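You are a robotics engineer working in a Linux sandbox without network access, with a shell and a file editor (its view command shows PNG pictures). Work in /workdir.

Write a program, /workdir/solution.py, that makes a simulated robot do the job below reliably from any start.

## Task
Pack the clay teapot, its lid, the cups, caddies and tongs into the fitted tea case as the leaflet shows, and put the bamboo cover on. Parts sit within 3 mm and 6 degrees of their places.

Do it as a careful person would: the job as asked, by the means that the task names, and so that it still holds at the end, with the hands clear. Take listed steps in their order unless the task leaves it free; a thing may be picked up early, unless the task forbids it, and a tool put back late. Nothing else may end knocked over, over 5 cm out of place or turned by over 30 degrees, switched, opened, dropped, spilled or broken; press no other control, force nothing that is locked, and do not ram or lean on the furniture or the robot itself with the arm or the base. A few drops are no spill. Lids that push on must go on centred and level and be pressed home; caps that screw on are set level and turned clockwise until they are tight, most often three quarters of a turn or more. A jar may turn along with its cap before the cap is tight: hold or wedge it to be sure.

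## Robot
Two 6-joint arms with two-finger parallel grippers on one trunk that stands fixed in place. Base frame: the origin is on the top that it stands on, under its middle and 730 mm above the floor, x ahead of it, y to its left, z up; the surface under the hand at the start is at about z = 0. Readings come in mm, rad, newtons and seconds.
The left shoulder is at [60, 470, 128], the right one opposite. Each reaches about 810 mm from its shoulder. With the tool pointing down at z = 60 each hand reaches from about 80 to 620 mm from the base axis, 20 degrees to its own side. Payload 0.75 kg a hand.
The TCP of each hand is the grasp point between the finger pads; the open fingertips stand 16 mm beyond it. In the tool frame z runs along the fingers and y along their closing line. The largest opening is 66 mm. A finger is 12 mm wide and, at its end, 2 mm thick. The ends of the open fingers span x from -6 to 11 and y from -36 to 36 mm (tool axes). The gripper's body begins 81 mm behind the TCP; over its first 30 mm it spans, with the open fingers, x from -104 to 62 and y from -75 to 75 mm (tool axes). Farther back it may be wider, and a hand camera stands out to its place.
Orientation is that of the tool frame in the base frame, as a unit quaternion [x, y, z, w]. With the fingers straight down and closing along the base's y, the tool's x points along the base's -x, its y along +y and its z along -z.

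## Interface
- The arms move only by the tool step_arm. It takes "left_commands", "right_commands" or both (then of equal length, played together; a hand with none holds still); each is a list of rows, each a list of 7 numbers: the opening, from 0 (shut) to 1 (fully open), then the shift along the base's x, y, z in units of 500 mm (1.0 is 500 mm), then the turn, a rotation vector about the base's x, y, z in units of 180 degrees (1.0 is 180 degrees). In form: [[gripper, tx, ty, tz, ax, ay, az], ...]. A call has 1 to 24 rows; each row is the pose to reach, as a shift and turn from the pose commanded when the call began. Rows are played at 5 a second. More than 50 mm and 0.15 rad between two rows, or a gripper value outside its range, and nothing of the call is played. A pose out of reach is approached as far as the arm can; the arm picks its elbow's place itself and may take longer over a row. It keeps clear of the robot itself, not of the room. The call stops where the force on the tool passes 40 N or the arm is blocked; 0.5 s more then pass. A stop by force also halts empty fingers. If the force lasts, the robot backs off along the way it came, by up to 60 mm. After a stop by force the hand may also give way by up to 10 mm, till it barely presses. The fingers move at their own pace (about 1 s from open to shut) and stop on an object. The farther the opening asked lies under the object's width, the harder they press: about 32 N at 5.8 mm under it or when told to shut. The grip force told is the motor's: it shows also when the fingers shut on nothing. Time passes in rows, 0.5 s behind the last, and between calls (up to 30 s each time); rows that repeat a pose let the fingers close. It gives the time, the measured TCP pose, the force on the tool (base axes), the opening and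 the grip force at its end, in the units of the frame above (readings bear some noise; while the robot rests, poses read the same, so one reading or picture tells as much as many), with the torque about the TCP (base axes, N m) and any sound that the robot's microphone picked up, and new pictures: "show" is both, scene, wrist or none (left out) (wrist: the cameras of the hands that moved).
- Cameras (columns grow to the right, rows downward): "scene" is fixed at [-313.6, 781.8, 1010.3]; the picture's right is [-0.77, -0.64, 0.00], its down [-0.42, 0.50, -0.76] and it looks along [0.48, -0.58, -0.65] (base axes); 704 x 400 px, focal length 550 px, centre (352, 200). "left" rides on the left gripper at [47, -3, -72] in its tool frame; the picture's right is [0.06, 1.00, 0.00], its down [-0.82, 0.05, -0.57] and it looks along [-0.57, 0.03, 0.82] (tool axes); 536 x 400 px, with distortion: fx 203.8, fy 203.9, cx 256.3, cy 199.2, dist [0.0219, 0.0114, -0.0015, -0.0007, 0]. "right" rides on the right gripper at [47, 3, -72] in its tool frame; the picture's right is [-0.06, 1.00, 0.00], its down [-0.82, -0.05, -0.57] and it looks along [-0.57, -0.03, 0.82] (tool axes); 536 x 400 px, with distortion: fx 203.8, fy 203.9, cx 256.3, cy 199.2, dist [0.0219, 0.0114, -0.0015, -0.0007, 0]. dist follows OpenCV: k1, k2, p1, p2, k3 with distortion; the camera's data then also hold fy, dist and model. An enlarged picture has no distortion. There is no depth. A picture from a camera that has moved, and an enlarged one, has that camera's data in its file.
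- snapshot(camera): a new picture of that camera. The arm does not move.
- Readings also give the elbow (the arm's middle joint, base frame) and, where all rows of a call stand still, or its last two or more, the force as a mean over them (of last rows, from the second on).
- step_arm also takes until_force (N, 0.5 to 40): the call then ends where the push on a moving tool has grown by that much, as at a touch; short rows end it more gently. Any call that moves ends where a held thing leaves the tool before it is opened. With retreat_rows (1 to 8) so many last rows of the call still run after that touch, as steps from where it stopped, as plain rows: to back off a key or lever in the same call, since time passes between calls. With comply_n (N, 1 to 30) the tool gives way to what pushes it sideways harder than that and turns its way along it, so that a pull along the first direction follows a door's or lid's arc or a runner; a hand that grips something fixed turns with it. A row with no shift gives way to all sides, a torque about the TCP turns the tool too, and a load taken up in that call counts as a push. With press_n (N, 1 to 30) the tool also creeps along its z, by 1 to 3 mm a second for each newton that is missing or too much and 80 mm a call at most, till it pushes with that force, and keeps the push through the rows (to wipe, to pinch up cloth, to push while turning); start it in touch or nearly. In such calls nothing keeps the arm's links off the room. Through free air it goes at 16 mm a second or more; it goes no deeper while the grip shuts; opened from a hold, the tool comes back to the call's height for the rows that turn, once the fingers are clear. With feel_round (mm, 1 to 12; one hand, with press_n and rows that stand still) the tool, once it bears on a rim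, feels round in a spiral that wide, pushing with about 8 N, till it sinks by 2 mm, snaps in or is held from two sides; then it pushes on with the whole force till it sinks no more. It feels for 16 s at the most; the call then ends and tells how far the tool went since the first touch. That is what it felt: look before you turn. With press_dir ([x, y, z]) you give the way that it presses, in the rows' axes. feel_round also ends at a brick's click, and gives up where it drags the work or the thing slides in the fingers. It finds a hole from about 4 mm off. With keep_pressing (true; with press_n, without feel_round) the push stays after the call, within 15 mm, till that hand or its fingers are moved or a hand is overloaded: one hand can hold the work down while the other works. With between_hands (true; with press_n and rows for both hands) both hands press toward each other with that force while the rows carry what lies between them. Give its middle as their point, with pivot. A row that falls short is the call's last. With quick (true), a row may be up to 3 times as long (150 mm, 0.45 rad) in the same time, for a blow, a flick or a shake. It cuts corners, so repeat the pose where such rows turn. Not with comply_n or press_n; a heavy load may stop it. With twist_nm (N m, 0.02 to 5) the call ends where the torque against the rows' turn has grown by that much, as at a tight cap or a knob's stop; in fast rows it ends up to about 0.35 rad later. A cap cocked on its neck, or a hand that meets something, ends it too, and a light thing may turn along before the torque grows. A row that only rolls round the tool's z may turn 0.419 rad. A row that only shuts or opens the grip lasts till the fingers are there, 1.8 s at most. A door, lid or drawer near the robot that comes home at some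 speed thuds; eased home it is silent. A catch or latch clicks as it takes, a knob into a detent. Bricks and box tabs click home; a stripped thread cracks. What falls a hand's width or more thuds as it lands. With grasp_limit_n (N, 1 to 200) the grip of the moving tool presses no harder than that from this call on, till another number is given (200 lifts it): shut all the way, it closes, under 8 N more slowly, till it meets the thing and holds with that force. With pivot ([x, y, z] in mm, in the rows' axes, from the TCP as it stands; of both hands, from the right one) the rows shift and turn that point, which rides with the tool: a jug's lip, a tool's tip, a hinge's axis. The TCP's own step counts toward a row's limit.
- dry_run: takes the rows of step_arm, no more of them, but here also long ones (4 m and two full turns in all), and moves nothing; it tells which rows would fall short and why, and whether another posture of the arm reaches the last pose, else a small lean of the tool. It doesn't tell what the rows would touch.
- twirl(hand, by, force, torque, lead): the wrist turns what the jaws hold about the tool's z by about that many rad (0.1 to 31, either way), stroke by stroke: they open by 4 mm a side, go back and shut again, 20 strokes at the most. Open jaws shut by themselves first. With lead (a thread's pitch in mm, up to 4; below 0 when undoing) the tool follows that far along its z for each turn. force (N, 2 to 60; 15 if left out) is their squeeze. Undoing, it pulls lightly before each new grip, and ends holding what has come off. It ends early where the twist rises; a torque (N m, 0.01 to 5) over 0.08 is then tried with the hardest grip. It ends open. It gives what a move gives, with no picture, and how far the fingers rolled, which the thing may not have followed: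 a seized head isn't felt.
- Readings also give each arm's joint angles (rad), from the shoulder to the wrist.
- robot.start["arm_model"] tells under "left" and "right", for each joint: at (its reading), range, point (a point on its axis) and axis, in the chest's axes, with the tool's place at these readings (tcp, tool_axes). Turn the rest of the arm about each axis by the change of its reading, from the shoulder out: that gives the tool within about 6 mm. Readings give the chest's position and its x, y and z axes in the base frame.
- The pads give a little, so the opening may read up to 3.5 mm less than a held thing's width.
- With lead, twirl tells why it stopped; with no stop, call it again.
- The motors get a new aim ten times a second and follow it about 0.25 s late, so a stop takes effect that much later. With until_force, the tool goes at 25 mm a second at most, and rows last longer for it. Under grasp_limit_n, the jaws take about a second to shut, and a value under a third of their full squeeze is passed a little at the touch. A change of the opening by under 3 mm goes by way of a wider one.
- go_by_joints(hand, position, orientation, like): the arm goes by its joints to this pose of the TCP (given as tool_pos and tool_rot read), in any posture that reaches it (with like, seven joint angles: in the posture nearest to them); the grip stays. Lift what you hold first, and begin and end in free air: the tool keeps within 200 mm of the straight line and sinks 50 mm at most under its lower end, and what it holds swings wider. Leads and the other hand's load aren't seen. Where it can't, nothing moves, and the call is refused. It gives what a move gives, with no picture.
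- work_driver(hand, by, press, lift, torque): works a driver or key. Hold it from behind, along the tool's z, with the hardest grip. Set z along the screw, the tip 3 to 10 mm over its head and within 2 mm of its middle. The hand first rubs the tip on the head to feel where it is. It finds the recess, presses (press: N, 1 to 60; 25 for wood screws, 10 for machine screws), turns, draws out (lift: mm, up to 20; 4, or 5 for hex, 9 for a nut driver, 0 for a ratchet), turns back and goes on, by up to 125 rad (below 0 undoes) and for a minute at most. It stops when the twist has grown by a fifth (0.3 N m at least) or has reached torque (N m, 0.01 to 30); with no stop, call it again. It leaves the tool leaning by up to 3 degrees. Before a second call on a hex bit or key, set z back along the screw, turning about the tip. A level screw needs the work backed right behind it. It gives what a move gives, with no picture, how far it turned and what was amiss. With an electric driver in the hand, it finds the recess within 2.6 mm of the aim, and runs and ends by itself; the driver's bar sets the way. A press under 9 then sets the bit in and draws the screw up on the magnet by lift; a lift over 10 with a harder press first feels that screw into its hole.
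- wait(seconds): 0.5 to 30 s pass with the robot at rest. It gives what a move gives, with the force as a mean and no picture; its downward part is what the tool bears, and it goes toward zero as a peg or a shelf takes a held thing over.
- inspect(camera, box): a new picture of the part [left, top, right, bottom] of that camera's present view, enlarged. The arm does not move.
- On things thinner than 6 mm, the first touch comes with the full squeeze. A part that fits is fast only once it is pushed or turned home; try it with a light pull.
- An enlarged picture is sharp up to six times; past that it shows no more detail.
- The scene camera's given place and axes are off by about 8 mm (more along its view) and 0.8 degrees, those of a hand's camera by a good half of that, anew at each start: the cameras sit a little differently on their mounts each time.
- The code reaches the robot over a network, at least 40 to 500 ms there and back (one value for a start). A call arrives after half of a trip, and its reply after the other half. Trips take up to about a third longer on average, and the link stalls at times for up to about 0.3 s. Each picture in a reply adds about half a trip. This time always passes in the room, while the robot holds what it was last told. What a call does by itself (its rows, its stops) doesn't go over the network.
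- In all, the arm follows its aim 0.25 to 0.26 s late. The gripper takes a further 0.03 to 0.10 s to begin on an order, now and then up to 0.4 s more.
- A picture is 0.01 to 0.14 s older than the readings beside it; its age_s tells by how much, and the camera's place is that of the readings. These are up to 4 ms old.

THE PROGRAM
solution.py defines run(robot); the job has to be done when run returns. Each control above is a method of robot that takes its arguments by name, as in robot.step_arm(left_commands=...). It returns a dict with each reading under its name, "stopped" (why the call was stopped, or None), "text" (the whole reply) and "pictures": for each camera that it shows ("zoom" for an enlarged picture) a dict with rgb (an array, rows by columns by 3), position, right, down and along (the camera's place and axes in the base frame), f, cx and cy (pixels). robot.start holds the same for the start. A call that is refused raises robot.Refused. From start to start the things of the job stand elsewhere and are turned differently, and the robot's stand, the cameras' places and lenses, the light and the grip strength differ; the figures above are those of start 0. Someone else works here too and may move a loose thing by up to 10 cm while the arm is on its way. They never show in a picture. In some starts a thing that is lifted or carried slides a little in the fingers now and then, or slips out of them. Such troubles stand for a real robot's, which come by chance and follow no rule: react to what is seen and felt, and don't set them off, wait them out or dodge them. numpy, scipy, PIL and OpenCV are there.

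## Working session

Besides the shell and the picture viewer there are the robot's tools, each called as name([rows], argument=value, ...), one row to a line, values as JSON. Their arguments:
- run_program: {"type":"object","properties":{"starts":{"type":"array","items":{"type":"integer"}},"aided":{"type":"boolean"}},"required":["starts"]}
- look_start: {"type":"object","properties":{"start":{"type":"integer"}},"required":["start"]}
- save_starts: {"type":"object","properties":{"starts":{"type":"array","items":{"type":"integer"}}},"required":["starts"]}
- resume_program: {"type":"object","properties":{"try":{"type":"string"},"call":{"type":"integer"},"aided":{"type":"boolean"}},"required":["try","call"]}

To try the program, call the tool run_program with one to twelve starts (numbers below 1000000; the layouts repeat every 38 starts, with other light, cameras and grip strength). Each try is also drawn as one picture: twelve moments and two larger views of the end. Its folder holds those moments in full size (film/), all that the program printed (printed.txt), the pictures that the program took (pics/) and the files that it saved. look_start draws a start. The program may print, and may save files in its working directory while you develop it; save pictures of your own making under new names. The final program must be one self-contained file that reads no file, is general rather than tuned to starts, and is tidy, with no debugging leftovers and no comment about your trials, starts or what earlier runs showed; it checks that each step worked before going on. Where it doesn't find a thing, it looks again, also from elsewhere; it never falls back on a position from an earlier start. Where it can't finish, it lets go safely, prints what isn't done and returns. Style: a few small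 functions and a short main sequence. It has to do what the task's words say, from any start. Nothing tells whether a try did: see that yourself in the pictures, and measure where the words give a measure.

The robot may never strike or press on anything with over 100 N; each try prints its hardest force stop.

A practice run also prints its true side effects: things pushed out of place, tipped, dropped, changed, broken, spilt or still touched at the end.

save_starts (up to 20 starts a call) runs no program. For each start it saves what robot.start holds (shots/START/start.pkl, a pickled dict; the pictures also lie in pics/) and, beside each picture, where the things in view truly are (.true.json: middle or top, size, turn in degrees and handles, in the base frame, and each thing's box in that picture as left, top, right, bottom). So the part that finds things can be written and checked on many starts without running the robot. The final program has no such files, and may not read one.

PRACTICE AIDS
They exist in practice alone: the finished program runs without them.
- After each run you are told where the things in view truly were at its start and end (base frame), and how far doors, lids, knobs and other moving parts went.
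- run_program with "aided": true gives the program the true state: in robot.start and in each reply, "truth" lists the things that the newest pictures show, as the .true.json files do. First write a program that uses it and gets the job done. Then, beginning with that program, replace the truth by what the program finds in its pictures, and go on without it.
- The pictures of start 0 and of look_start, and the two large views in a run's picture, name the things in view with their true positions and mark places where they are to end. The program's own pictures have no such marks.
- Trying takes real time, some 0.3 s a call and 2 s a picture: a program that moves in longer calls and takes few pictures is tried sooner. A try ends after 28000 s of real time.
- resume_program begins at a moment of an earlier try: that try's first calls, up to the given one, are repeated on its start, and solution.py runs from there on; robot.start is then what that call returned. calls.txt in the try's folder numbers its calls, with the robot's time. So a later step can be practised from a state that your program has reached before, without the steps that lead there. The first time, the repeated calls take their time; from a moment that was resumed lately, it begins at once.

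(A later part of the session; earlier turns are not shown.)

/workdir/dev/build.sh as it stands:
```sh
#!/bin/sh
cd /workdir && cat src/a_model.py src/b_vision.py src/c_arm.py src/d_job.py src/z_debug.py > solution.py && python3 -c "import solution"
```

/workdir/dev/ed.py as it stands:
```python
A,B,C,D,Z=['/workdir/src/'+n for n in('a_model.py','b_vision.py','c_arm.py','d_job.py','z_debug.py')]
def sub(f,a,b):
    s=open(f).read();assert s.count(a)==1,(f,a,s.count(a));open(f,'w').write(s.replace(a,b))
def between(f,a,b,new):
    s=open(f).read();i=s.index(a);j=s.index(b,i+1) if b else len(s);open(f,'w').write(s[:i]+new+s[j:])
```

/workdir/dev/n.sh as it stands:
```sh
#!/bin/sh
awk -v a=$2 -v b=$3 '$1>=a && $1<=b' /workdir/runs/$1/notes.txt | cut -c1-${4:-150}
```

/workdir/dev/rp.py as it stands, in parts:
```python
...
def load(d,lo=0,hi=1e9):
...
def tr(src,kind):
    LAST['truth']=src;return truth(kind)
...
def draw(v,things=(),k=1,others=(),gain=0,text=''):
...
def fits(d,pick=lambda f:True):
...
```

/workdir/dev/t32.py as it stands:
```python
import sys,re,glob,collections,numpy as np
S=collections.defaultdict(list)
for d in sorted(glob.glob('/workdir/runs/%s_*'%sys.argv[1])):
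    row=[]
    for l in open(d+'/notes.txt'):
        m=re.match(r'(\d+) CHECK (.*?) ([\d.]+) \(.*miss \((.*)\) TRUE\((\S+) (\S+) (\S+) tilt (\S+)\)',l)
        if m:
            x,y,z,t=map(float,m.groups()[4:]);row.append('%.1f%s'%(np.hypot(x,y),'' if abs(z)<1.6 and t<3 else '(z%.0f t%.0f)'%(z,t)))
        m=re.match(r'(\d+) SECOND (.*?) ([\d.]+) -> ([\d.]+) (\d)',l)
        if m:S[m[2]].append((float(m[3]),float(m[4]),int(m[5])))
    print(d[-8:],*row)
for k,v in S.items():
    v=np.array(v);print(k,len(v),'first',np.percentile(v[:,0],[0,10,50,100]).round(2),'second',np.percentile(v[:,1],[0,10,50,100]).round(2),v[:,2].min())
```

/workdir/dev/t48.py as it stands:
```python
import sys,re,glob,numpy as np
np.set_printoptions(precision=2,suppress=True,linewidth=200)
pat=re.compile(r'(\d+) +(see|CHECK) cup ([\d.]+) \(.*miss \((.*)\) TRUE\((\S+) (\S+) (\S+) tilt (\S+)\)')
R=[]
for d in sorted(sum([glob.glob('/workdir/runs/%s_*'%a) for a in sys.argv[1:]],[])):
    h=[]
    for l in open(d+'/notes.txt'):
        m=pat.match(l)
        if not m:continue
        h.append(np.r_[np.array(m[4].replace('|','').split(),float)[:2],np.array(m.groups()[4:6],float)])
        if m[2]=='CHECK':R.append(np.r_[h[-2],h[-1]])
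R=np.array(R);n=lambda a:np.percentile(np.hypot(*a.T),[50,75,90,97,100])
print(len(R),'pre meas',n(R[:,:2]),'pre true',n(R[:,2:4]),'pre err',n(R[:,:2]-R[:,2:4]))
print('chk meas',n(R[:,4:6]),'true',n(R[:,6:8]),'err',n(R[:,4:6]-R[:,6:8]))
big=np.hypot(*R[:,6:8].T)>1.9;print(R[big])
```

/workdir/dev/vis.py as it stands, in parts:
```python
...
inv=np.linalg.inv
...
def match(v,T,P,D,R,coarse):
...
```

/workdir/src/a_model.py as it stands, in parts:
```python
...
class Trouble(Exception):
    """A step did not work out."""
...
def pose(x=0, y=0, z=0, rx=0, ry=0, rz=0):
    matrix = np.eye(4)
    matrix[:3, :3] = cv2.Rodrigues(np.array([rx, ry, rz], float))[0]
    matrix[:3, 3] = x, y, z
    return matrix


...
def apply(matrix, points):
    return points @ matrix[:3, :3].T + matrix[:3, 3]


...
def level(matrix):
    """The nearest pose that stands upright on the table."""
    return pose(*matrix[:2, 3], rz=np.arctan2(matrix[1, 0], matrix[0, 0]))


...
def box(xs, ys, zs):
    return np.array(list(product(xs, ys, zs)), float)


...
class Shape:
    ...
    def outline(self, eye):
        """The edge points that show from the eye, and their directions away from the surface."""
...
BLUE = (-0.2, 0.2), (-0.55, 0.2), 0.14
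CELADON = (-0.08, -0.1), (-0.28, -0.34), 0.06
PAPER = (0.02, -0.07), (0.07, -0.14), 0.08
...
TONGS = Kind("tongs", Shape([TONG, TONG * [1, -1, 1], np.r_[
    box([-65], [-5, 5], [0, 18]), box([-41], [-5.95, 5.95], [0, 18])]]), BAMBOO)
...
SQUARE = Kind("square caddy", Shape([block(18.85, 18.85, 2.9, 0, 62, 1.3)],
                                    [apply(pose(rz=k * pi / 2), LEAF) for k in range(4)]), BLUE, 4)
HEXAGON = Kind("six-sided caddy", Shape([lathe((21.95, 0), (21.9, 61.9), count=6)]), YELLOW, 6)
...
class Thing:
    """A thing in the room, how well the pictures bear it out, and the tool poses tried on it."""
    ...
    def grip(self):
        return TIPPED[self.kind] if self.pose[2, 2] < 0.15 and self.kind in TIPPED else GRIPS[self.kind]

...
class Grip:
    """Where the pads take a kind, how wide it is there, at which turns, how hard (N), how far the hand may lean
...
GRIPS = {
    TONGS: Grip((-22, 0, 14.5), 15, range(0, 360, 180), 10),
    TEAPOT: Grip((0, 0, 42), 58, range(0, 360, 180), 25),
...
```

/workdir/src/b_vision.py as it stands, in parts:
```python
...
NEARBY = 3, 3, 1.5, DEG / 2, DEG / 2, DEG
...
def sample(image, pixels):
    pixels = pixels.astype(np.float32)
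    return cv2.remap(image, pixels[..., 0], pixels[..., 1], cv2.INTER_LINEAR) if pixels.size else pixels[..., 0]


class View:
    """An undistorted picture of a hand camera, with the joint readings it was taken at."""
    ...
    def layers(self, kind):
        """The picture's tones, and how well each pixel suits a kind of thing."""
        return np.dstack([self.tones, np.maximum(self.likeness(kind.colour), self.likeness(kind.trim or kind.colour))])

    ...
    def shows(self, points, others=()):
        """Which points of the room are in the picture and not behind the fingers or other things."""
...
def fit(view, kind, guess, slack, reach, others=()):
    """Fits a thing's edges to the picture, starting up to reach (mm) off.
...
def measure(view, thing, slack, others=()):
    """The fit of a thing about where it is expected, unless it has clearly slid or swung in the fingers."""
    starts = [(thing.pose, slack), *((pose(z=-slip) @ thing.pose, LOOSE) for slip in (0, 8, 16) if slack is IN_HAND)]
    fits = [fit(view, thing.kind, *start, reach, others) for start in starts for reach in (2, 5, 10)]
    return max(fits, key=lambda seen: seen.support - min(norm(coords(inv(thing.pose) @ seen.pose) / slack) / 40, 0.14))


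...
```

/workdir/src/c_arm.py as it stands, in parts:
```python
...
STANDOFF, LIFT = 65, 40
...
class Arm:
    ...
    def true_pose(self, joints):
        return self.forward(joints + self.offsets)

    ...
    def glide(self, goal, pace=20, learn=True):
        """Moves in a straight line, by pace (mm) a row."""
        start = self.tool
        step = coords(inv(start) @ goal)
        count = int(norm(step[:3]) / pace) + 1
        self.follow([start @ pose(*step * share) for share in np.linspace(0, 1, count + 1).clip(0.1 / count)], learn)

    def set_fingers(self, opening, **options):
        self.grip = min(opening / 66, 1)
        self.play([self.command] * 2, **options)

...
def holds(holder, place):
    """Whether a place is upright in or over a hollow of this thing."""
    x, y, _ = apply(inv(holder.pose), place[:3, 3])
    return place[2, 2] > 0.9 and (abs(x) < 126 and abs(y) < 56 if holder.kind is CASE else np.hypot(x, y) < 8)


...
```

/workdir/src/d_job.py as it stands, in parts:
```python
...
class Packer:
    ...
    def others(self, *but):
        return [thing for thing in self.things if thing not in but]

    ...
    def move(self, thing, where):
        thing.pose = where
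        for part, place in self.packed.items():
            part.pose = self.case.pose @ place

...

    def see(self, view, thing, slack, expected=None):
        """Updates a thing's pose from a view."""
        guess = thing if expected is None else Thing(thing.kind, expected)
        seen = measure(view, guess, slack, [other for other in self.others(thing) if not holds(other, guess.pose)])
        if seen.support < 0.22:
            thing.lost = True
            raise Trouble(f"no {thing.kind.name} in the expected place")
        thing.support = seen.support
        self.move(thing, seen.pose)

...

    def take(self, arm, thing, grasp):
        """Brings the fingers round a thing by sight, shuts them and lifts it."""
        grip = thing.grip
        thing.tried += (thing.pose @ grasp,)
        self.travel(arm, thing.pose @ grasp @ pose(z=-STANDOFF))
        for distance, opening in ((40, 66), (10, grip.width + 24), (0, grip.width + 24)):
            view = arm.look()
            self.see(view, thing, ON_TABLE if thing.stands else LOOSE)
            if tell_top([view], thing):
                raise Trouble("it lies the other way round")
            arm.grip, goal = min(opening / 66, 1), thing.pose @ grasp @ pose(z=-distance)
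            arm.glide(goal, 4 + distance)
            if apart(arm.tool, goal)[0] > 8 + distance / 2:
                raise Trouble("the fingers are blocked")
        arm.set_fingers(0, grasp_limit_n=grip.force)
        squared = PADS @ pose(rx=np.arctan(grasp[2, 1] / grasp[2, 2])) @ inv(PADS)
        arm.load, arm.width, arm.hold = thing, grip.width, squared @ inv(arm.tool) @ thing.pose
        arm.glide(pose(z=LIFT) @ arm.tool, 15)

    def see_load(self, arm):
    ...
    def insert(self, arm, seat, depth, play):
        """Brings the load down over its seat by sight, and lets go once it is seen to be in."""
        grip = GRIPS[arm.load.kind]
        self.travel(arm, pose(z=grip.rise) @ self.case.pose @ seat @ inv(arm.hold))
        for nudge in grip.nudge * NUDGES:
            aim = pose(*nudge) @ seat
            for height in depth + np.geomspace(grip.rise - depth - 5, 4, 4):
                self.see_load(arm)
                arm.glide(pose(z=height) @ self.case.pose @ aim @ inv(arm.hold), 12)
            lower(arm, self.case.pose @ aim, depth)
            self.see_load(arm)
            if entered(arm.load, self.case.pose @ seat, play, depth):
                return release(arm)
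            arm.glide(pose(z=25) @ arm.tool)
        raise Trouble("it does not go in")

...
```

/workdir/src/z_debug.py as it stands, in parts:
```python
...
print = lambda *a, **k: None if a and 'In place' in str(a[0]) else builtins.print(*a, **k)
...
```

run_program(starts=[152,153,154,155,156,157,158,159,160,161,162,163], aided=true)

```text
start 152: the program ran to its end; ended at 796 s after 460 calls; force stops 0; side effects: none; picture: runs/018_start152/film.png
truly, at the start (base frame, mm): fitted tea case middle [324.0, 24.0, 12.0], turned -91.0 degrees; bamboo tongs middle [123.0, -189.0, 9.0], turned -99.0 degrees; clay teapot middle [132.0, -3.0, 30.0], turned -67.0 degrees; clay lid middle [344.0, 242.0, 13.0], turned -128.0 degrees; celadon cup middle [459.0, -107.0, 19.0], turned 0.0 degrees; celadon cup middle [400.0, -399.0, 19.0], turned 33.0 degrees; celadon cup middle [212.0, -365.0, 19.0], turned 44.0 degrees; celadon cup middle [376.0, -181.0, 19.0], turned 173.0 degrees; square caddy middle [266.0, -284.0, 31.0], turned 160.0 degrees; six-sided caddy middle [359.0, -281.0, 31.0], turned 176.0 degrees; bamboo cover middle [574.0, 288.0, 56.0], turned -80.0 degrees; leaflet middle [643.0, -100.0, 133.0], turned -93.0 degrees
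truly, at the end (base frame, mm): fitted tea case middle [324.0, 24.0, 12.0], turned -91.0 degrees; bamboo cover middle [324.0, 23.0, 66.0], turned -92.0 degrees
460 calls 1776 s 207 cpu 0 troubles

start 153: the program ran to its end; ended at 763 s after 533 calls; force stops 0; side effects: none; picture: runs/018_start153/film.png
truly, at the start (base frame, mm): fitted tea case middle [290.0, -18.0, 12.0], turned -84.0 degrees; bamboo tongs middle [402.0, 28.0, 9.0], turned -86.0 degrees; clay teapot middle [131.0, 9.0, 30.0], turned 140.0 degrees; clay lid middle [256.0, 210.0, 13.0], turned -59.0 degrees; celadon cup middle [154.0, -200.0, 19.0], turned -173.0 degrees; celadon cup middle [336.0, -429.0, 19.0], turned -162.0 degrees; celadon cup middle [210.0, -309.0, 19.0], turned -116.0 degrees; celadon cup middle [67.0, -214.0, 19.0], turned -164.0 degrees; square caddy middle [314.0, -294.0, 31.0], turned -41.0 degrees; six-sided caddy middle [389.0, -252.0, 31.0], turned -37.0 degrees; bamboo cover middle [488.0, 254.0, 56.0], turned 110.0 degrees; leaflet middle [571.0, -225.0, 133.0], turned -88.0 degrees
truly, at the end (base frame, mm): fitted tea case middle [291.0, -18.0, 12.0], turned -84.0 degrees; bamboo cover middle [290.0, -19.0, 66.0], turned 96.0 degrees; leaflet middle [571.0, -225.0, 133.0], turned -88.0 degrees
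Setback with the cup: the fingers do not hold it.
Setback with the cup: the fingers do not hold it.
Setback with the cup: the fingers do not hold it.
533 calls 1783 s 271 cpu 3 troubles

start 154: the program ran to its end; ended at 624 s after 583 calls; force stops 0; side effects: none; picture: runs/018_start154/film.png
truly, at the start (base frame, mm): fitted tea case middle [319.0, 55.0, 12.0], turned -89.0 degrees; bamboo tongs middle [450.0, 114.0, 9.0], turned -112.0 degrees; clay teapot middle [223.0, 345.0, 30.0], turned 131.0 degrees; clay lid middle [365.0, 255.0, 13.0], turned -101.0 degrees; celadon cup middle [251.0, -127.0, 19.0], turned 87.0 degrees; celadon cup middle [191.0, -285.0, 19.0], turned 63.0 degrees; celadon cup middle [167.0, 162.0, 19.0], turned 54.0 degrees; celadon cup middle [350.0, -344.0, 19.0], turned 165.0 degrees; square caddy middle [199.0, -47.0, 31.0], turned -169.0 degrees; six-sided caddy middle [381.0, -124.0, 31.0], turned 148.0 degrees; bamboo cover middle [498.0, 386.0, 56.0], turned 84.0 degrees; leaflet middle [645.0, -96.0, 133.0], turned -88.0 degrees
truly, at the end (base frame, mm): fitted tea case middle [319.0, 55.0, 12.0], turned -89.0 degrees; bamboo cover middle [320.0, 56.0, 66.0], turned 91.0 degrees
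Setback with the cup: it does not sit right.
Setback with the cup: it does not sit right.
583 calls 1645 s 208 cpu 2 troubles

start 155: the program ran to its end; ended at 731 s after 551 calls; force stops 0; side effects: none; picture: runs/018_start155/film.png
truly, at the start (base frame, mm): fitted tea case middle [292.0, -47.0, 12.0], turned -83.0 degrees; bamboo tongs middle [438.0, -77.0, 9.0], turned -71.0 degrees; clay teapot middle [160.0, 238.0, 30.0], turned 4.0 degrees; clay lid middle [285.0, 180.0, 13.0], turned 109.0 degrees; celadon cup middle [61.0, -281.0, 19.0], turned 108.0 degrees; celadon cup middle [124.0, -105.0, 19.0], turned 167.0 degrees; celadon cup middle [257.0, -252.0, 19.0], turned 140.0 degrees; celadon cup middle [367.0, -400.0, 19.0], turned 134.0 degrees; square caddy middle [464.0, -182.0, 31.0], turned -92.0 degrees; six-sided caddy middle [282.0, -413.0, 31.0], turned -100.0 degrees; bamboo cover middle [537.0, 222.0, 56.0], turned -95.0 degrees; leaflet middle [636.0, -151.0, 133.0], turned -86.0 degrees
truly, at the end (base frame, mm): fitted tea case middle [292.0, -47.0, 12.0], turned -83.0 degrees; bamboo cover middle [293.0, -48.0, 66.0], turned -83.0 degrees
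Setback with the tongs: the fingers do not hold it.
Setback with the tongs: it does not go in.
551 calls 1745 s 243 cpu 2 troubles

start 156: the program ran to its end; ended at 610 s after 461 calls; force stops 0; side effects: none; picture: runs/018_start156/film.png
truly, at the start (base frame, mm): fitted tea case middle [353.0, -35.0, 12.0], turned -96.0 degrees; bamboo tongs middle [500.0, -296.0, 9.0], turned 85.0 degrees; clay teapot middle [177.0, 223.0, 30.0], turned 50.0 degrees; clay lid middle [361.0, 211.0, 13.0], turned 44.0 degrees; celadon cup middle [158.0, -67.0, 19.0], turned 88.0 degrees; celadon cup middle [391.0, -301.0, 19.0], turned -49.0 degrees; celadon cup middle [160.0, -154.0, 19.0], turned 26.0 degrees; celadon cup middle [88.0, -317.0, 19.0], turned 163.0 degrees; square caddy middle [33.0, -204.0, 31.0], turned -98.0 degrees; six-sided caddy middle [488.0, -138.0, 31.0], turned -119.0 degrees; bamboo cover middle [581.0, 283.0, 56.0], turned 48.0 degrees; leaflet middle [644.0, -162.0, 133.0], turned -90.0 degrees
truly, at the end (base frame, mm): fitted tea case middle [353.0, -35.0, 12.0], turned -96.0 degrees; bamboo cover middle [353.0, -37.0, 66.0], turned -96.0 degrees
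461 calls 1541 s 196 cpu 0 troubles

start 157: the program ran to its end; ended at 728 s after 534 calls; force stops 0; side effects: none; picture: runs/018_start157/film.png
truly, at the start (base frame, mm): fitted tea case middle [315.0, 100.0, 12.0], turned -90.0 degrees; bamboo tongs middle [168.0, 61.0, 9.0], turned -108.0 degrees; clay teapot middle [213.0, 361.0, 30.0], turned 7.0 degrees; clay lid middle [176.0, 253.0, 13.0], turned -164.0 degrees; celadon cup middle [156.0, -56.0, 19.0], turned -66.0 degrees; celadon cup middle [248.0, -251.0, 19.0], turned -64.0 degrees; celadon cup middle [399.0, -286.0, 19.0], turned 119.0 degrees; celadon cup middle [265.0, -136.0, 19.0], turned 166.0 degrees; square caddy middle [449.0, 77.0, 31.0], turned 116.0 degrees; six-sided caddy middle [461.0, -2.0, 31.0], turned -41.0 degrees; bamboo cover middle [525.0, 394.0, 56.0], turned -30.0 degrees; leaflet middle [625.0, -38.0, 133.0], turned -90.0 degrees
truly, at the end (base frame, mm): fitted tea case middle [315.0, 100.0, 12.0], turned -90.0 degrees; bamboo cover middle [315.0, 99.0, 66.0], turned -90.0 degrees
Setback with the cup: it does not sit right.
534 calls 1765 s 230 cpu 1 troubles

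start 158: the program ran to its end; ended at 684 s after 476 calls; force stops 0; side effects: none; picture: runs/018_start158/film.png
truly, at the start (base frame, mm): fitted tea case middle [265.0, -100.0, 12.0], turned -90.0 degrees; bamboo tongs middle [394.0, -35.0, 9.0], turned 65.0 degrees; clay teapot middle [156.0, 186.0, 30.0], turned 141.0 degrees; clay lid middle [326.0, 172.0, 13.0], turned 5.0 degrees; celadon cup middle [99.0, -190.0, 19.0], turned 81.0 degrees; celadon cup middle [243.0, -452.0, 19.0], turned -116.0 degrees; celadon cup middle [95.0, -86.0, 19.0], turned -14.0 degrees; celadon cup middle [-9.0, -232.0, 19.0], turned 169.0 degrees; square caddy middle [400.0, -162.0, 31.0], turned -85.0 degrees; six-sided caddy middle [307.0, -337.0, 31.0], turned -36.0 degrees; bamboo cover middle [460.0, 200.0, 56.0], turned -81.0 degrees; leaflet middle [560.0, -261.0, 133.0], turned -92.0 degrees
truly, at the end (base frame, mm): fitted tea case middle [265.0, -100.0, 12.0], turned -90.0 degrees; bamboo cover middle [265.0, -99.0, 66.0], turned -90.0 degrees; leaflet middle [560.0, -261.0, 133.0], turned -92.0 degrees
Setback with the cup: the fingers do not hold it.
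476 calls 1703 s 278 cpu 1 troubles

start 159: the program ran to its end; ended at 753 s after 464 calls; force stops 0; side effects: none; picture: runs/018_start159/film.png
truly, at the start (base frame, mm): fitted tea case middle [256.0, -33.0, 12.0], turned -86.0 degrees; bamboo tongs middle [398.0, 76.0, 9.0], turned -53.0 degrees; clay teapot middle [185.0, 368.0, 30.0], turned 12.0 degrees; clay lid middle [246.0, 192.0, 13.0], turned -165.0 degrees; celadon cup middle [197.0, -259.0, 19.0], turned 7.0 degrees; celadon cup middle [40.0, -112.0, 19.0], turned -157.0 degrees; celadon cup middle [94.0, -220.0, 19.0], turned -173.0 degrees; celadon cup middle [297.0, -362.0, 19.0], turned -157.0 degrees; square caddy middle [151.0, -366.0, 31.0], turned 74.0 degrees; six-sided caddy middle [331.0, -241.0, 31.0], turned 136.0 degrees; bamboo cover middle [463.0, 371.0, 56.0], turned -110.0 degrees; leaflet middle [566.0, -132.0, 133.0], turned -92.0 degrees
truly, at the end (base frame, mm): fitted tea case middle [256.0, -33.0, 12.0], turned -86.0 degrees; bamboo cover middle [257.0, -34.0, 66.0], turned -86.0 degrees
Setback with the lid: no lid in the expected place.
464 calls 1690 s 221 cpu 1 troubles

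start 160: the program ran to its end; ended at 702 s after 428 calls; force stops 0; side effects: none; picture: runs/018_start160/film.png
truly, at the start (base frame, mm): fitted tea case middle [339.0, -59.0, 12.0], turned -85.0 degrees; bamboo tongs middle [462.0, -73.0, 9.0], turned -86.0 degrees; clay teapot middle [240.0, 274.0, 30.0], turned 28.0 degrees; clay lid middle [175.0, 99.0, 13.0], turned 165.0 degrees; celadon cup middle [193.0, -77.0, 19.0], turned 24.0 degrees; celadon cup middle [421.0, -276.0, 19.0], turned 96.0 degrees; celadon cup middle [153.0, -298.0, 19.0], turned -146.0 degrees; celadon cup middle [206.0, -432.0, 19.0], turned 84.0 degrees; square caddy middle [72.0, -284.0, 31.0], turned 106.0 degrees; six-sided caddy middle [357.0, -398.0, 31.0], turned 169.0 degrees; bamboo cover middle [522.0, 194.0, 56.0], turned 7.0 degrees; leaflet middle [646.0, -139.0, 133.0], turned -90.0 degrees
truly, at the end (base frame, mm): fitted tea case middle [341.0, -60.0, 12.0], turned -85.0 degrees; bamboo cover middle [341.0, -61.0, 66.0], turned -85.0 degrees
428 calls 1661 s 206 cpu 0 troubles

start 161: the program ran to its end; ended at 565 s after 423 calls; force stops 0; side effects: none; picture: runs/018_start161/film.png
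truly, at the start (base frame, mm): fitted tea case middle [342.0, 65.0, 12.0], turned -96.0 degrees; bamboo tongs middle [466.0, 147.0, 9.0], turned -84.0 degrees; clay teapot middle [127.0, 316.0, 30.0], turned -78.0 degrees; clay lid middle [338.0, 346.0, 13.0], turned 118.0 degrees; celadon cup middle [124.0, -23.0, 19.0], turned -96.0 degrees; celadon cup middle [256.0, -172.0, 19.0], turned 147.0 degrees; celadon cup middle [176.0, 87.0, 19.0], turned 58.0 degrees; celadon cup middle [360.0, -364.0, 19.0], turned -121.0 degrees; square caddy middle [488.0, -8.0, 31.0], turned 11.0 degrees; six-sided caddy middle [388.0, -176.0, 31.0], turned 72.0 degrees; bamboo cover middle [605.0, 377.0, 56.0], turned -61.0 degrees; leaflet middle [631.0, -113.0, 133.0], turned -91.0 degrees
truly, at the end (base frame, mm): fitted tea case middle [342.0, 65.0, 12.0], turned -96.0 degrees; bamboo cover middle [342.0, 65.0, 66.0], turned -96.0 degrees
423 calls 1483 s 187 cpu 0 troubles

start 162: the program ran to its end; ended at 840 s after 457 calls; force stops 0; side effects: none; picture: runs/018_start162/film.png
truly, at the start (base frame, mm): fitted tea case middle [315.0, 0.0, 12.0], turned -90.0 degrees; bamboo tongs middle [462.0, 97.0, 9.0], turned -146.0 degrees; clay teapot middle [97.0, 207.0, 30.0], turned 83.0 degrees; clay lid middle [535.0, 253.0, 13.0], turned 177.0 degrees; celadon cup middle [164.0, -170.0, 19.0], turned 138.0 degrees; celadon cup middle [213.0, -357.0, 19.0], turned -143.0 degrees; celadon cup middle [163.0, 75.0, 19.0], turned 126.0 degrees; celadon cup middle [450.0, -174.0, 19.0], turned -25.0 degrees; square caddy middle [357.0, -189.0, 31.0], turned -28.0 degrees; six-sided caddy middle [384.0, -380.0, 31.0], turned -34.0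 degrees; bamboo cover middle [469.0, 395.0, 56.0], turned -14.0 degrees; leaflet middle [630.0, -191.0, 133.0], turned -89.0 degrees
truly, at the end (base frame, mm): fitted tea case middle [315.0, 0.0, 12.0], turned -90.0 degrees; bamboo cover middle [315.0, 0.0, 66.0], turned -91.0 degrees
Setback with the tongs: no tongs in the expected place.
457 calls 1761 s 229 cpu 1 troubles

start 163: the program ran to its end; ended at 798 s after 465 calls; force stops 0; side effects: none; picture: runs/018_start163/film.png
truly, at the start (base frame, mm): fitted tea case middle [322.0, 41.0, 12.0], turned -95.0 degrees; bamboo tongs middle [429.0, -97.0, 9.0], turned -85.0 degrees; clay teapot middle [161.0, 214.0, 30.0], turned -164.0 degrees; clay lid middle [337.0, 247.0, 13.0], turned -40.0 degrees; celadon cup middle [242.0, -191.0, 19.0], turned -33.0 degrees; celadon cup middle [166.0, 63.0, 19.0], turned -99.0 degrees; celadon cup middle [444.0, -381.0, 19.0], turned 167.0 degrees; celadon cup middle [137.0, -179.0, 19.0], turned -89.0 degrees; square caddy middle [433.0, -248.0, 31.0], turned 161.0 degrees; six-sided caddy middle [347.0, -240.0, 31.0], turned -109.0 degrees; bamboo cover middle [562.0, 252.0, 56.0], turned 0.0 degrees; leaflet middle [628.0, -117.0, 133.0], turned -88.0 degrees
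truly, at the end (base frame, mm): fitted tea case middle [322.0, 41.0, 12.0], turned -95.0 degrees; bamboo cover middle [322.0, 40.0, 66.0], turned -95.0 degrees
Setback with the lid: no lid in the expected place.
465 calls 1723 s 218 cpu 1 troubles
```

```bash
cd /workdir/dev; python3 t32.py 018 | cut -c1-220; python3 t41.py 016 017 018 | grep BAD; python3 t48.py 018;  grep "see tongs\|CHECK tongs\|PLAN tongs\|TROUBLE\|shut\|FOUND tongs" ../runs/018_start155/notes.txt | awk '$1<275' | grep -v "| .* [1-5][0-9]\.[0-9] |" | cut -c1-150
```

```text
start152 1.1 0.9 1.2 0.9 0.5 0.5 1.4 1.4 1.4 1.0
start153 1.5 1.6 0.8 1.8 1.8 1.5 1.1 0.8 1.0 1.4
start154 0.5 1.7 0.3 0.8 0.8 1.7 0.8 1.8 0.8 0.6 0.7 1.4
start155 0.9 1.9 2.0 0.3 1.7 0.3 0.3 0.3 0.9 1.4
start156 0.2 0.8 1.2 1.9 2.4 2.4 1.4 0.7 0.5 2.0
start157 1.2 1.4 1.0 0.0 1.0 1.0 1.4 1.4 1.0 1.0 1.0
start158 1.2 1.0 1.4 1.0 0.0 1.0 1.4 1.0 0.0 1.0
start159 0.7 0.2 1.3 0.7 1.4 0.4 0.4 0.5 1.9 1.4
start160 1.3 0.8 1.3 0.4 1.6 1.5 1.5 0.9 0.7 1.0
start161 0.8 1.6 1.1 0.7 1.7 0.9 1.8 1.1 0.9 0.0
start162 0.3 2.2 1.0 1.0 1.0 1.0 1.4 1.0 1.0 0.0
start163 0.8 0.6 2.4 1.0 0.9 0.9 1.4 1.3 1.1 1.0
square caddy 12 first [0.33 0.41 0.46 0.5 ] second [0.44 0.45 0.48 0.58] 3.0
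cup 4 first [0.44 0.44 0.48 0.53] second [0.54 0.55 0.6  0.63] 3.0
51 pre meas [0.72 1.1  1.43 1.57 2.18] pre true [0.92 1.22 1.84 1.98 2.24] pre err [0.82 1.11 1.42 2.08 2.15]
chk meas [1.17 1.74 1.99 2.74 3.19] true [1.03 1.46 1.79 2.13 2.42] err [0.92 1.23 1.79 2.03 2.14]
[[ 0.2 -0.2 -0.4 -2.2 -0.7 -1.2 -0.7 -2.3]
 [ 1.5  0.1  0.7 -1.9  0.3 -1.2  0.3 -2.4]]
87 FOUND tongs 0.75 [439. -79.   8.] tilt 0 TRUE [438. -77.   9.] 0
88 PLAN tongs right lean -0.00 [ 0.77  0.74  1.1  -0.    1.29 -1.14] [ 1.14  0.49  1.51  0.    1.15 -0.55]
93  see tongs 0.80 (0.1 -1.8 -0.1 | -0.2 -0.1 -0.1)
95  see tongs 0.79 (-14.2 1.5 -0.5 | -0.2 0.0 0.2)
97  see tongs 0.44 (-24.0 4.5 1.1 | 0.0 0.1 0.4)
99   shut 19.00
100 TROUBLE the fingers do not hold it ['take', 'glide', 'follow', 'play']
112 FOUND tongs 0.80 [419.  -2.   7.] tilt 0 TRUE [418.   0.   9.] 0
113 PLAN tongs right lean -20.00 [ 0.78  0.78  1.08  0.34  1.13 -1.22] [ 1.04  0.33  1.81  0.31  0.74 -0.84]
116  see tongs 0.75 (-0.5 -0.8 0.5 | -0.4 0.1 -0.0)
118  see tongs 0.81 (0.0 -0.1 0.1 | -0.4 0.1 -0.0)
120  see tongs 0.80 (-0.0 -0.3 -0.0 | -0.0 0.0 -0.0)
122   shut 16.30
138  see tongs 0.66 (-0.0 -0.0 -0.0 | 0.1 -0.1 0.1) miss (-1.6 1.0 4.8 | 0.4 0.3 0.0) TRUE(-1.2 2.0 6.0 tilt 1)
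152  see tongs 0.67 (0.0 -0.2 -0.1 | -0.2 -0.2 0.2) miss (-1.7 1.4 4.7 | -0.0 0.3 -0.0) TRUE(-1.2 2.0 6.0 tilt 1)
166  see tongs 0.70 (-0.1 0.0 -0.1 | 0.1 -0.1 0.0) miss (-0.8 -0.6 4.7 | 0.1 0.4 -0.3) TRUE(-0.4 -0.1 6.0 tilt 1)
180  see tongs 0.70 (1.0 -0.1 -1.8 | -0.1 -4.1 0.1) miss (1.3 0.4 2.9 | 0.2 -3.8 0.3) TRUE(0.7 0.7 4.0 tilt 4)
194  see tongs 0.69 (0.1 -0.0 -0.0 | -0.0 -0.1 0.0) miss (-1.7 1.0 5.0 | 0.2 0.3 0.0) TRUE(-1.2 2.0 6.0 tilt 1)
195 TROUBLE it does not go in ['lenient_pack', 'pack', 'bring', 'insert']
198  see tongs 0.82 (0.1 -0.1 -1.1 | -0.9 -1.6 -0.2)
214 PLAN tongs right lean 20.00 [0.84 0.9  0.85 0.3  1.26 2.04] [1.09 0.42 1.68 0.28 0.77 2.37]
218  see tongs 0.86 (2.3 -0.3 -0.8 | -0.3 0.0 0.1)
220  see tongs 0.80 (0.1 0.4 -1.2 | -0.0 0.1 -0.2)
222  see tongs 0.85 (-0.5 -0.5 -2.0 | 0.2 0.1 0.1)
224   shut 12.90
240  see tongs 0.84 (-0.0 0.0 -0.1 | 0.1 -0.1 -0.0) miss (-0.5 0.1 2.9 | 0.2 0.2 -0.0) TRUE(-1.3 1.0 4.0 tilt 1)
244 CHECK tongs 0.92 (-0.2 0.5 -0.8 | -1.2 0.3 -0.2) miss (-0.2 0.5 -0.8 | -1.2 0.3 -0.2) TRUE(-0.3 0.8 0.0 tilt 0)
256   shut 57.50
```

```bash
cd /workdir/dev && cat > t49.py <<'E'
from rp import *
import multiprocessing as mp
def one(d):
    out=[];last=None
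    for f,v in fits(d,lambda f:f['kind']=='tongs' and 'insert' in f['by'] and (inv(f['case']@f['seat'])@f['pose'])[2,3]<10):
        tool=v.arm.true_pose(v.joints);h=inv(f['pose'])@tool
        tips=apply(h,box([-1,10.5],[-8,8],[16]))
        t=tr(v.truth,TONGS)
        out.append('[tip %.1f x%.0f lean %d z %.1f/%s]'%(tips[:,2].min(),tips[:,0].mean(),np.degrees(np.arccos(-h[2,2])),(inv(f['case']@f['seat'])@f['pose'])[2,3],t[0].centre[2]-25 if t else ''))
    return d[-3:]+' '+' '.join(out[:1]+out[1:][-1:])
print(*mp.Pool(2).map(one,sorted(sum([glob.glob('../runs/%s_*'%a) for a in sys.argv[1:]],[]))),sep='\n')
E
OMP_NUM_THREADS=1 python3 t49.py 017 018; ./n.sh 018_start155 116 123; ./n.sh 018_start155 133 138
```

```text
140 [tip 8.9 x19 lean 20 z -0.3/0.0]
141 [tip 0.2 x-23 lean 10 z 6.8/8.0] [tip 9.6 x-20 lean 10 z 0.0/1.0]
142 [tip 8.5 x24 lean 0 z 0.4/1.0]
143 [tip 5.8 x-22 lean 10 z 1.8/2.0]
144 [tip 5.7 x19 lean 20 z 1.9/3.0]
145 [tip 9.2 x21 lean 10 z -0.2/1.0]
146 [tip 7.8 x-26 lean 1 z 0.7/2.0]
147 [tip 5.0 x23 lean 9 z 2.1/2.0]
148 [tip 7.3 x22 lean 10 z 1.0/2.0]
149 [tip 5.3 x23 lean 9 z 3.0/3.0]
150 [tip 9.4 x-20 lean 21 z -0.3/0.0]
151 [tip 6.8 x22 lean 10 z 1.7/3.0]
152 [tip 8.7 x21 lean 13 z 4.0/2.0]
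153 [tip 5.4 x20 lean 20 z 7.0/7.0] [tip 6.1 x19 lean 22 z 1.2/2.0]
154 [tip 6.7 x-23 lean 10 z 0.3/1.0]
155 [tip 3.6 x22 lean 20 z 4.8/6.0] [tip 6.3 x-23 lean 19 z 2.9/4.0]
156 [tip 7.7 x22 lean 10 z 0.7/1.0]
157 [tip 6.8 x-25 lean 10 z 0.5/2.0]
158 [tip 9.0 x-20 lean 10 z 1.1/0.0]
159 [tip 8.0 x-23 lean 10 z 1.0/0.0]
160 [tip 6.5 x22 lean 9 z 1.2/2.0]
161 [tip 6.5 x-22 lean 9 z 1.3/1.0]
162 [tip 7.4 x21 lean 20 z -0.4/1.0]
163 [tip 7.1 x23 lean 10 z 0.2/2.0]
116  see tongs 0.75 (-0.5 -0.8 0.5 | -0.4 0.1 -0.0)
117   glide take 63.27 (0.1 1.2 1.6 | -0.2 0.2 0.0) [-4.7, -5.5, 2.8]
118  see tongs 0.81 (0.0 -0.1 0.1 | -0.4 0.1 -0.0)
119   glide take 35.18 (-1.7 -1.4 -1.0 | 0.5 -0.1 -0.3) [-13.7, -12.7, 0.0]
120  see tongs 0.80 (-0.0 -0.3 -0.0 | -0.0 0.0 -0.0)
121   glide take 25.78 (0.9 -0.2 0.9 | -0.1 -0.1 -0.0) [2.8, 1.2, 4.7]
122   shut 16.30
123   glide take 61.02 (3.1 0.3 7.7 | -0.6 0.4 0.3) [0.1, 0.9, -7.0]
133   glide insert 50.50 (-0.9 0.7 -0.6 | -0.1 0.0 -0.2) [1.5, 1.3, 5.2]
134   glide lower 46.50 (-0.5 0.2 0.3 | -0.0 0.1 -0.1) [0.4, 1.9, 6.5]
135   glide lower 43.83 (0.7 -0.2 0.5 | -0.0 0.1 -0.1) [-0.3, -0.2, 5.1]
136   glide lower 41.16 (-1.5 -0.7 -1.7 | 0.3 -0.2 0.3) [2.2, -0.5, 7.7]
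137   glide lower 38.50 (-2.9 -0.8 -3.9 | 0.3 -0.4 0.0) [2.4, 1.2, 13.5]
138  see tongs 0.66 (-0.0 -0.0 -0.0 | 0.1 -0.1 0.1) miss (-1.6 1.0 4.8 | 0.4 0.3 0.0) TRUE(-1.2 2.0 6.0 tilt 1)
138  see case 0.83 (0.0 -0.2 -0.0 | -0.1 0.1 0.1)
```

```bash
cd /workdir/dev && python3 - <<'E'
import re,glob,numpy as np
for d in sorted(glob.glob('/workdir/runs/01[3-8]_*')):
    for l in open(d+'/notes.txt'):
        m=re.match(r'(\d+) +(see|CHECK) (.*?) ([\d.]+) \((\S+) (\S+) (\S+) \|',l)
        if m:
            s=float(m[4]);sh=np.linalg.norm(np.array(m.groups()[4:],float))
            if .22<=s<.25+sh/80:print(d[-12:],l[:150].strip())
E
```

```text
014_start102 182  see teapot 0.22 (-0.8 -3.6 -2.7 | -5.0 -2.1 2.6)
014_start102 269 CHECK lid 0.37 (4.7 7.4 -20.2 | 5.2 -5.2 0.2) miss (4.7 7.4 -20.2 | 5.2 -5.2 0.2) TRUE(-1.8 0.1 -53.0 tilt 0)
014_start103 438  see square caddy 0.27 (3.7 0.6 0.8 | -0.2 -8.2 2.4)
014_start103 455  see square caddy 0.23 (-3.1 -2.9 1.7 | -4.6 4.1 0.9)
014_start103 474  see square caddy 0.30 (1.4 -3.8 -1.5 | -9.4 -5.3 6.2)
014_start103 491  see square caddy 0.27 (-7.1 -0.9 2.5 | 1.0 -1.5 -0.3)
014_start103 573  see square caddy 0.26 (-1.5 -3.6 -0.1 | -8.3 -1.2 -4.1)
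014_start103 596  see square caddy 0.28 (1.8 5.4 -0.3 | 7.4 -2.5 2.8)
014_start106 569  see square caddy 0.25 (-0.1 -0.2 -0.0 | -0.3 0.2 -0.0) miss (-0.5 -1.0 21.9 | -0.4 0.4 -0.1) TRUE(-0.8 0.6 24.0 tilt 1)
014_start109 689  see cup 0.24 (1.9 -1.6 1.3 | -2.4 0.4 -0.0)
014_start109 691  see cup 0.25 (1.2 -0.1 1.1 | -0.6 -0.6 -1.2)
014_start109 819  see cup 0.23 (0.6 -1.3 1.1 | -0.0 -0.5 0.1)
014_start109 919  see cup 0.26 (-0.1 -0.4 6.2 | -4.6 -3.2 -0.5)
014_start109 950  see cup 0.29 (-1.0 -5.9 0.1 | 2.1 2.7 -0.3)
014_start109 1086  see cup 0.28 (0.3 -2.9 3.6 | -3.1 -4.5 0.1)
015_start104 422  see case 0.26 (0.5 0.6 0.4 | 0.0 0.0 -0.5)
016_start130 532  see case 0.27 (0.3 -1.9 1.2 | -0.0 -0.0 -0.2)
017_start149 343  see square caddy 0.25 (-0.1 -0.2 -0.1 | -0.0 0.1 -0.1) miss (-0.1 0.3 -0.1 | 0.1 -0.0 -0.1) TRUE(0.0 1.0 1.0 tilt 1)
018_start155 97  see tongs 0.44 (-24.0 4.5 1.1 | 0.0 0.1 0.4)
```

```bash
cd /workdir/dev && cat > t50.py <<'E'
from rp import *
ims=[]
for a in sys.argv[1:]:
    d,i,k=a.split(':')
    for f,v in fits('../runs/'+d,lambda f:f['i']==int(i) and f['kind'].startswith(k)):
        print(a,v.shows(f['G'].points,f['O']).mean())
        ims.append(draw(v,[f['T']],1.4,f['O'])[:,110:640])
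cv2.imwrite('a.png',np.hstack(ims))
E
python3 t50.py 015_start104:422:case 016_start130:532:case 017_start149:343:sq; grep -h "see case" ../runs/01[5-8]_*/notes.txt | awk '{print int($4*10)}' | sort | uniq -c | paste -sd' '; grep -h "see square" ../runs/01[5-8]_*/notes.txt | awk '{print int($5*20)/20}' | sort -n | uniq -c | paste -sd' '
```

```text
015_start104:422:case 0.21551724137931033
016_start130:532:case 0.20689655172413793
017_start149:343:sq 0.7987012987012987
      2 2      13 3      66 4     178 5     445 6     646 7     805 8     315 9
      2 0.25      10 0.3      13 0.35      30 0.4      34 0.45      40 0.5      45 0.55      43 0.6      32 0.65      15 0.7      13 0.75      14 0.8      13 0.85      14 0.9       2 0.95
```

View /workdir/dev/a.png

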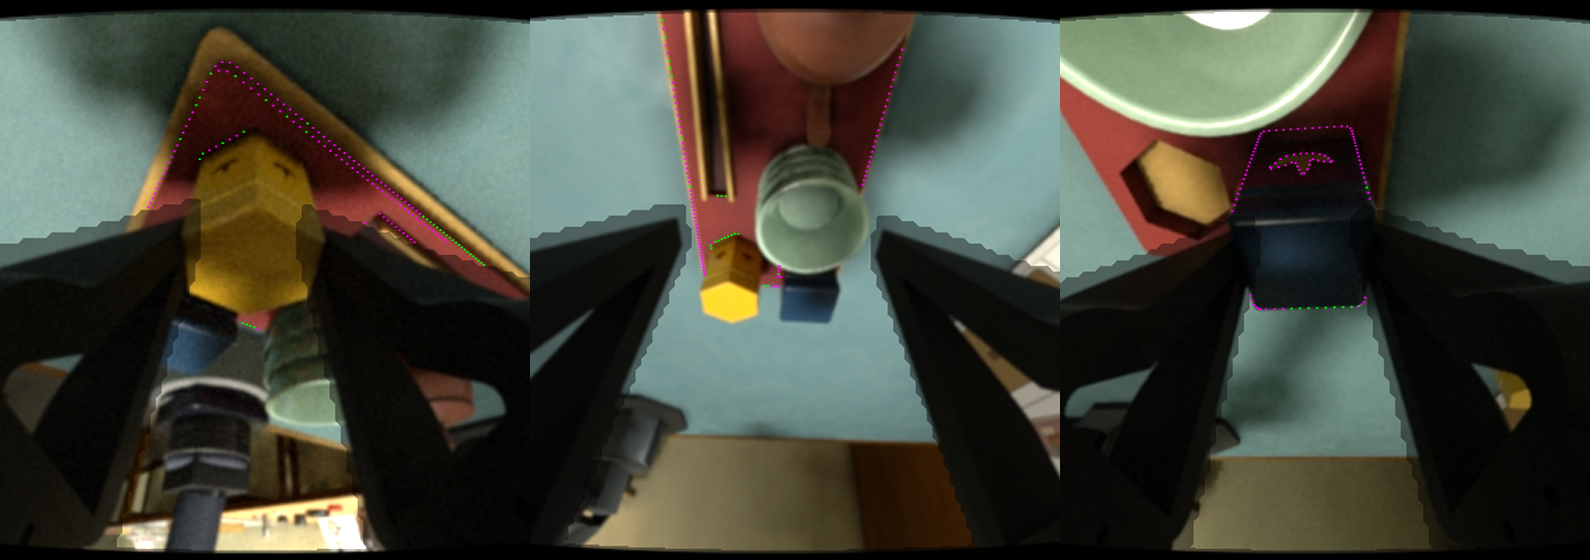

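```bash
cd /workdir/dev && cat > t51.py <<'E'
from rp import *
import multiprocessing as mp
TR=[(),((-.1,.3),(.45,.35),.16),((-.1,.25),(.6,.25),.2)]
def one(d):
    out=[];sup=[]
    for f,v in fits(d,lambda f:f['kind']=='square caddy' and f['support']<.6 and ('insert' in f['by'] or 'check' in f['by'])):
        P,uv,n=v.outline(SQUARE.shape,f['pose']);s=v.shows(apply(f['pose'],P),f['O'])&(abs(P[:,:2]).min(1)>12)
        if s.sum():out+=list((sample(v.chroma,(uv-2.5*n)[s][None])[0]-v.arm.tint)[::4])
        r=[]
        for SQUARE.trim in TR:
            View.layers.cache_clear();m=fit(v,SQUARE,f['guess'],f['slack'],5,f['O']);r+=[m.support,norm(m.middle-f['T'].middle)]
        sup.append(r)
    return np.array(out).reshape(-1,2),np.array(sup).reshape(-1,6)
R=mp.Pool(2).map(one,sorted(glob.glob('../runs/017_*')))
c=np.vstack([r[0] for r in R]);s=np.vstack([r[1] for r in R])
print(np.histogram2d(c[:,1],c[:,0],[np.arange(-.4,.81,.15),np.arange(-.8,1.21,.2)])[0].astype(int))
print(np.percentile(s,[0,10,50,90,100],axis=0))
E
OMP_NUM_THREADS=1 python3 t51.py; for k in cover teapot lid "square caddy" "six-sided caddy" tongs; do echo -n "$k: "; for d in ../runs/01[678]_*; do grep -c "see $k.*miss" $d/notes.txt; done | sort -n | uniq -c | paste -sd' '; done
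```

```text
[[  0   0   0   0   0   0   0   0   3   2]
 [  0   0   1   0   2   0   4   3  27   7]
 [  0   0  48  54  21   9   9  14  12   4]
 [  3  71 136  87  16   6  15  24  19   8]
 [  2  21  56  26  21  30  17  16   7   5]
 [  0   0   1  10  12  16  15   1   2   0]
 [  0   0   1   0   1   0   4   3   0   0]
 [  0   0   0   0   0   0   0   0   0   0]]
[[0.25 0.   0.26 0.   0.33 0.01]
 [0.33 0.   0.34 0.01 0.46 0.03]
 [0.45 0.01 0.54 0.06 0.61 0.1 ]
 [0.56 0.15 0.7  0.18 0.74 0.25]
 [0.59 0.63 0.86 0.65 0.9  0.55]]
cover:       1 0      35 5
teapot:      36 5
lid:      33 5       3 10
square caddy:      36 5
six-sided caddy:      36 5
tongs:      33 5       1 10       2 30
```

```bash
cd /workdir/dev && python3 - <<'E'
from ed import *
sub(A,"CELADON = ","PURPLE = (0.1, 0.3), (0.6, 0.25), 0.18  # the blue tin where it mirrors the red foam\nCELADON = ")
sub(A,"for k in range(4)]), BLUE, 4)","for k in range(4)]), BLUE, 4, trim=PURPLE)")
sub(A,"Grip((-22, 0, 14.5), 15,","Grip((-22, 0, 15.5), 15,")
between(D,"    def see(self","    def take(",'''    def see(self, view, thing, slack, expected=None, least=0.2):
        """Updates a thing's pose from a view. The farther off it seems, the better the view must bear that out."""
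        guess = thing if expected is None else Thing(thing.kind, expected)
        seen = measure(view, guess, slack, [other for other in self.others(thing) if not holds(other, guess.pose)])
        if seen.support < least + norm(seen.middle - guess.middle) / 80:
            thing.lost = True
            raise Trouble(f"no {thing.kind.name} in the expected place")
        thing.support = seen.support
        self.move(thing, seen.pose)

    def see_case(self, view):
        shown = view.shows(self.case.points, self.others(self.case)).mean()
        if shown > 0.1:
            self.see(view, self.case, NEARBY, level(self.case.pose), min(shown - 0.2, 0.2))

''')
sub(D,'''        arm.set_fingers(0, grasp_limit_n=grip.force)
''','')
sub(D,'''        arm.glide(pose(z=LIFT) @ arm.tool, 15)
''','''        arm.set_fingers(0, grasp_limit_n=grip.force)
        arm.glide(pose(z=LIFT) @ arm.tool, 15)
''')
sub(D,'''        raise Trouble("it does not go in")''','''        arm.load.lost = True
        raise Trouble("it does not go in")''')
E
./build.sh; grep -h "TROUBLE\|FOUND\|SETDOWN" ../runs/018_start15[38]/notes.txt | awk '$1>95' | cut -c1-120
```

```text
285 TROUBLE the fingers do not hold it ['take', 'glide', 'follow', 'play']
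297 FOUND cup 0.60 [ 260. -323.   20.] tilt 71 TRUE [ 255. -326.   20.] 72
317 TROUBLE the fingers do not hold it ['take', 'glide', 'follow', 'play']
329 FOUND cup 0.79 [ 262. -311.   18.] tilt 0 TRUE [ 258. -312.   19.] 0
342 TROUBLE the fingers do not hold it ['insert', 'travel', 'follow', 'play']
354 FOUND cup 0.64 [ 202. -288.   20.] tilt 71 TRUE [ 195. -287.   20.] 72
100 FOUND leaflet 0.98 [ 539. -254.  135.] tilt 0 TRUE [ 560. -261.  133.] 0
100 FOUND cover 0.90 [453. 204.  57.] tilt 0 TRUE [460. 200.  56.] 0
100 FOUND teapot 0.71 [148. 189.  28.] tilt 0 TRUE [156. 186.  30.] 0
100 FOUND lid 0.81 [323. 178.  13.] tilt 0 TRUE [326. 172.  13.] 0
100 FOUND cup 0.72 [ 93. -86.  19.] tilt 0 TRUE [ 95. -86.  19.] 0
100 FOUND cup 0.64 [ -10. -234.   19.] tilt 0 TRUE [  -9. -232.   19.] 0
100 FOUND cup 0.63 [  98. -190.   19.] tilt 0 TRUE [  99. -190.   19.] 0
100 FOUND cup 0.19 [ 258. -495.   19.] tilt 0 TRUE [ 243. -452.   19.] 0
111 FOUND cup 0.78 [ 248. -449.   20.] tilt 0 TRUE [ 243. -452.   19.] 0
111 FOUND six-sided caddy 0.89 [ 309. -333.   30.] tilt 0 TRUE [ 307. -337.   31.] 0
111 FOUND square caddy 0.70 [ 404. -156.   29.] tilt 0 TRUE [ 400. -162.   31.] 0
111 FOUND tongs 0.65 [393. -30.   8.] tilt 0 TRUE [394. -35.   9.] 0
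253 TROUBLE the fingers do not hold it ['take', 'glide', 'follow', 'play']
265 FOUND cup 0.65 [ 126. -164.   20.] tilt 72 TRUE [ 125. -165.   20.] 72
```

```bash
cd /workdir/dev && ./n.sh 018_start153 274 285 170; ./n.sh 018_start153 312 317 170;  ./n.sh 018_start158 240 253 170
```

```text
274  see case 0.80 (-0.3 -0.6 1.0 | -0.1 -0.1 0.0)
274 CHECK cup 0.76 (-1.4 -0.3 -0.4 | -0.8 0.2 0.3) miss (-1.4 -0.3 -0.4 | -0.8 0.2 0.3) TRUE(-1.4 -1.1 0.0 tilt 0)
275 PLAN cup right lean -10.00 [ 0.74 -0.32  2.57  0.13  0.75 -0.65] [ 1.01  0.45  1.44  0.08  1.1  -0.45]
278  see cup 0.95 (0.5 -1.4 -0.0 | -0.0 0.1 -0.4)
279   glide take 85.71 (0.7 -1.2 -2.2 | 0.1 -0.3 0.2) [0.8, -0.2, 6.3]
280  see cup 0.92 (-0.2 -0.4 0.6 | 0.1 0.1 1.3)
281   glide take 56.72 (-1.0 0.2 -1.1 | 0.2 -0.1 0.3) [-0.2, -1.1, 6.9]
282  see cup 0.82 (0.5 0.0 -0.0 | 0.0 0.0 -4.1)
283   glide take 46.83 (-0.6 -0.5 -1.0 | -0.1 0.1 -0.3) [1.7, -0.6, 6.4]
284   shut 53.50
285 TROUBLE the fingers do not hold it ['take', 'glide', 'follow', 'play']
312  see cup 0.57 (0.0 -0.7 -0.1 | -0.0 -0.1 -0.3)
313   glide take 44.04 (-0.4 -0.3 0.7 | 0.0 0.0 0.5) [1.8, -1.1, 6.8]
314  see cup 0.62 (1.3 0.5 -0.1 | -0.1 -1.4 -0.8)
315   glide take 35.06 (-0.6 0.1 0.7 | 0.0 0.3 0.4) [2.4, -1.7, 6.5]
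316   shut 53.50
317 REPLY step_arm stopped in row 4 (right hand): the held thing left the tool; the commanded pose is now the measured one ["right joints allow a turn about the tool's z 
317 TROUBLE the fingers do not hold it ['take', 'glide', 'follow', 'play']
240   glide release 120.59 (-2.4 -0.6 2.5 | 0.2 0.1 0.2) [-0.4, -1.2, -8.0]
242  see case 0.78 (-0.4 0.3 0.5 | 0.1 -0.1 0.0)
242 CHECK cup 0.75 (-0.1 -0.7 0.0 | 0.3 0.2 0.0) miss (-0.1 -0.7 0.0 | 0.3 0.2 0.0) TRUE(0.0 -1.0 0.0 tilt 0)
243 PLAN cup right lean -10.00 [ 1.36 -0.11  2.37  0.17  0.77 -0.84] [ 0.93  0.25  1.79  0.18  1.04 -1.27]
246  see cup 0.89 (2.0 0.7 0.6 | 0.0 -0.0 -0.0)
247   glide take 86.77 (0.3 -0.3 0.7 | 0.3 -0.3 -0.1) [1.1, 2.0, 5.7]
248  see cup 0.91 (-0.1 -0.2 0.3 | 0.0 -0.0 0.1)
249   glide take 57.49 (-0.1 -0.5 -0.5 | 0.2 -0.2 0.0) [0.8, 1.5, 5.9]
250  see cup 0.82 (0.0 -0.3 0.0 | -0.0 0.0 0.4)
251   glide take 47.68 (0.1 0.6 0.1 | -0.2 -0.1 0.1) [1.0, 1.6, 6.2]
252   shut 53.40
253 REPLY step_arm stopped in row 4 (right hand): the held thing left the tool; the commanded pose is now the measured one ["right joints allow a turn about the tool's z 
253 TROUBLE the fingers do not hold it ['take', 'glide', 'follow', 'play']
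```

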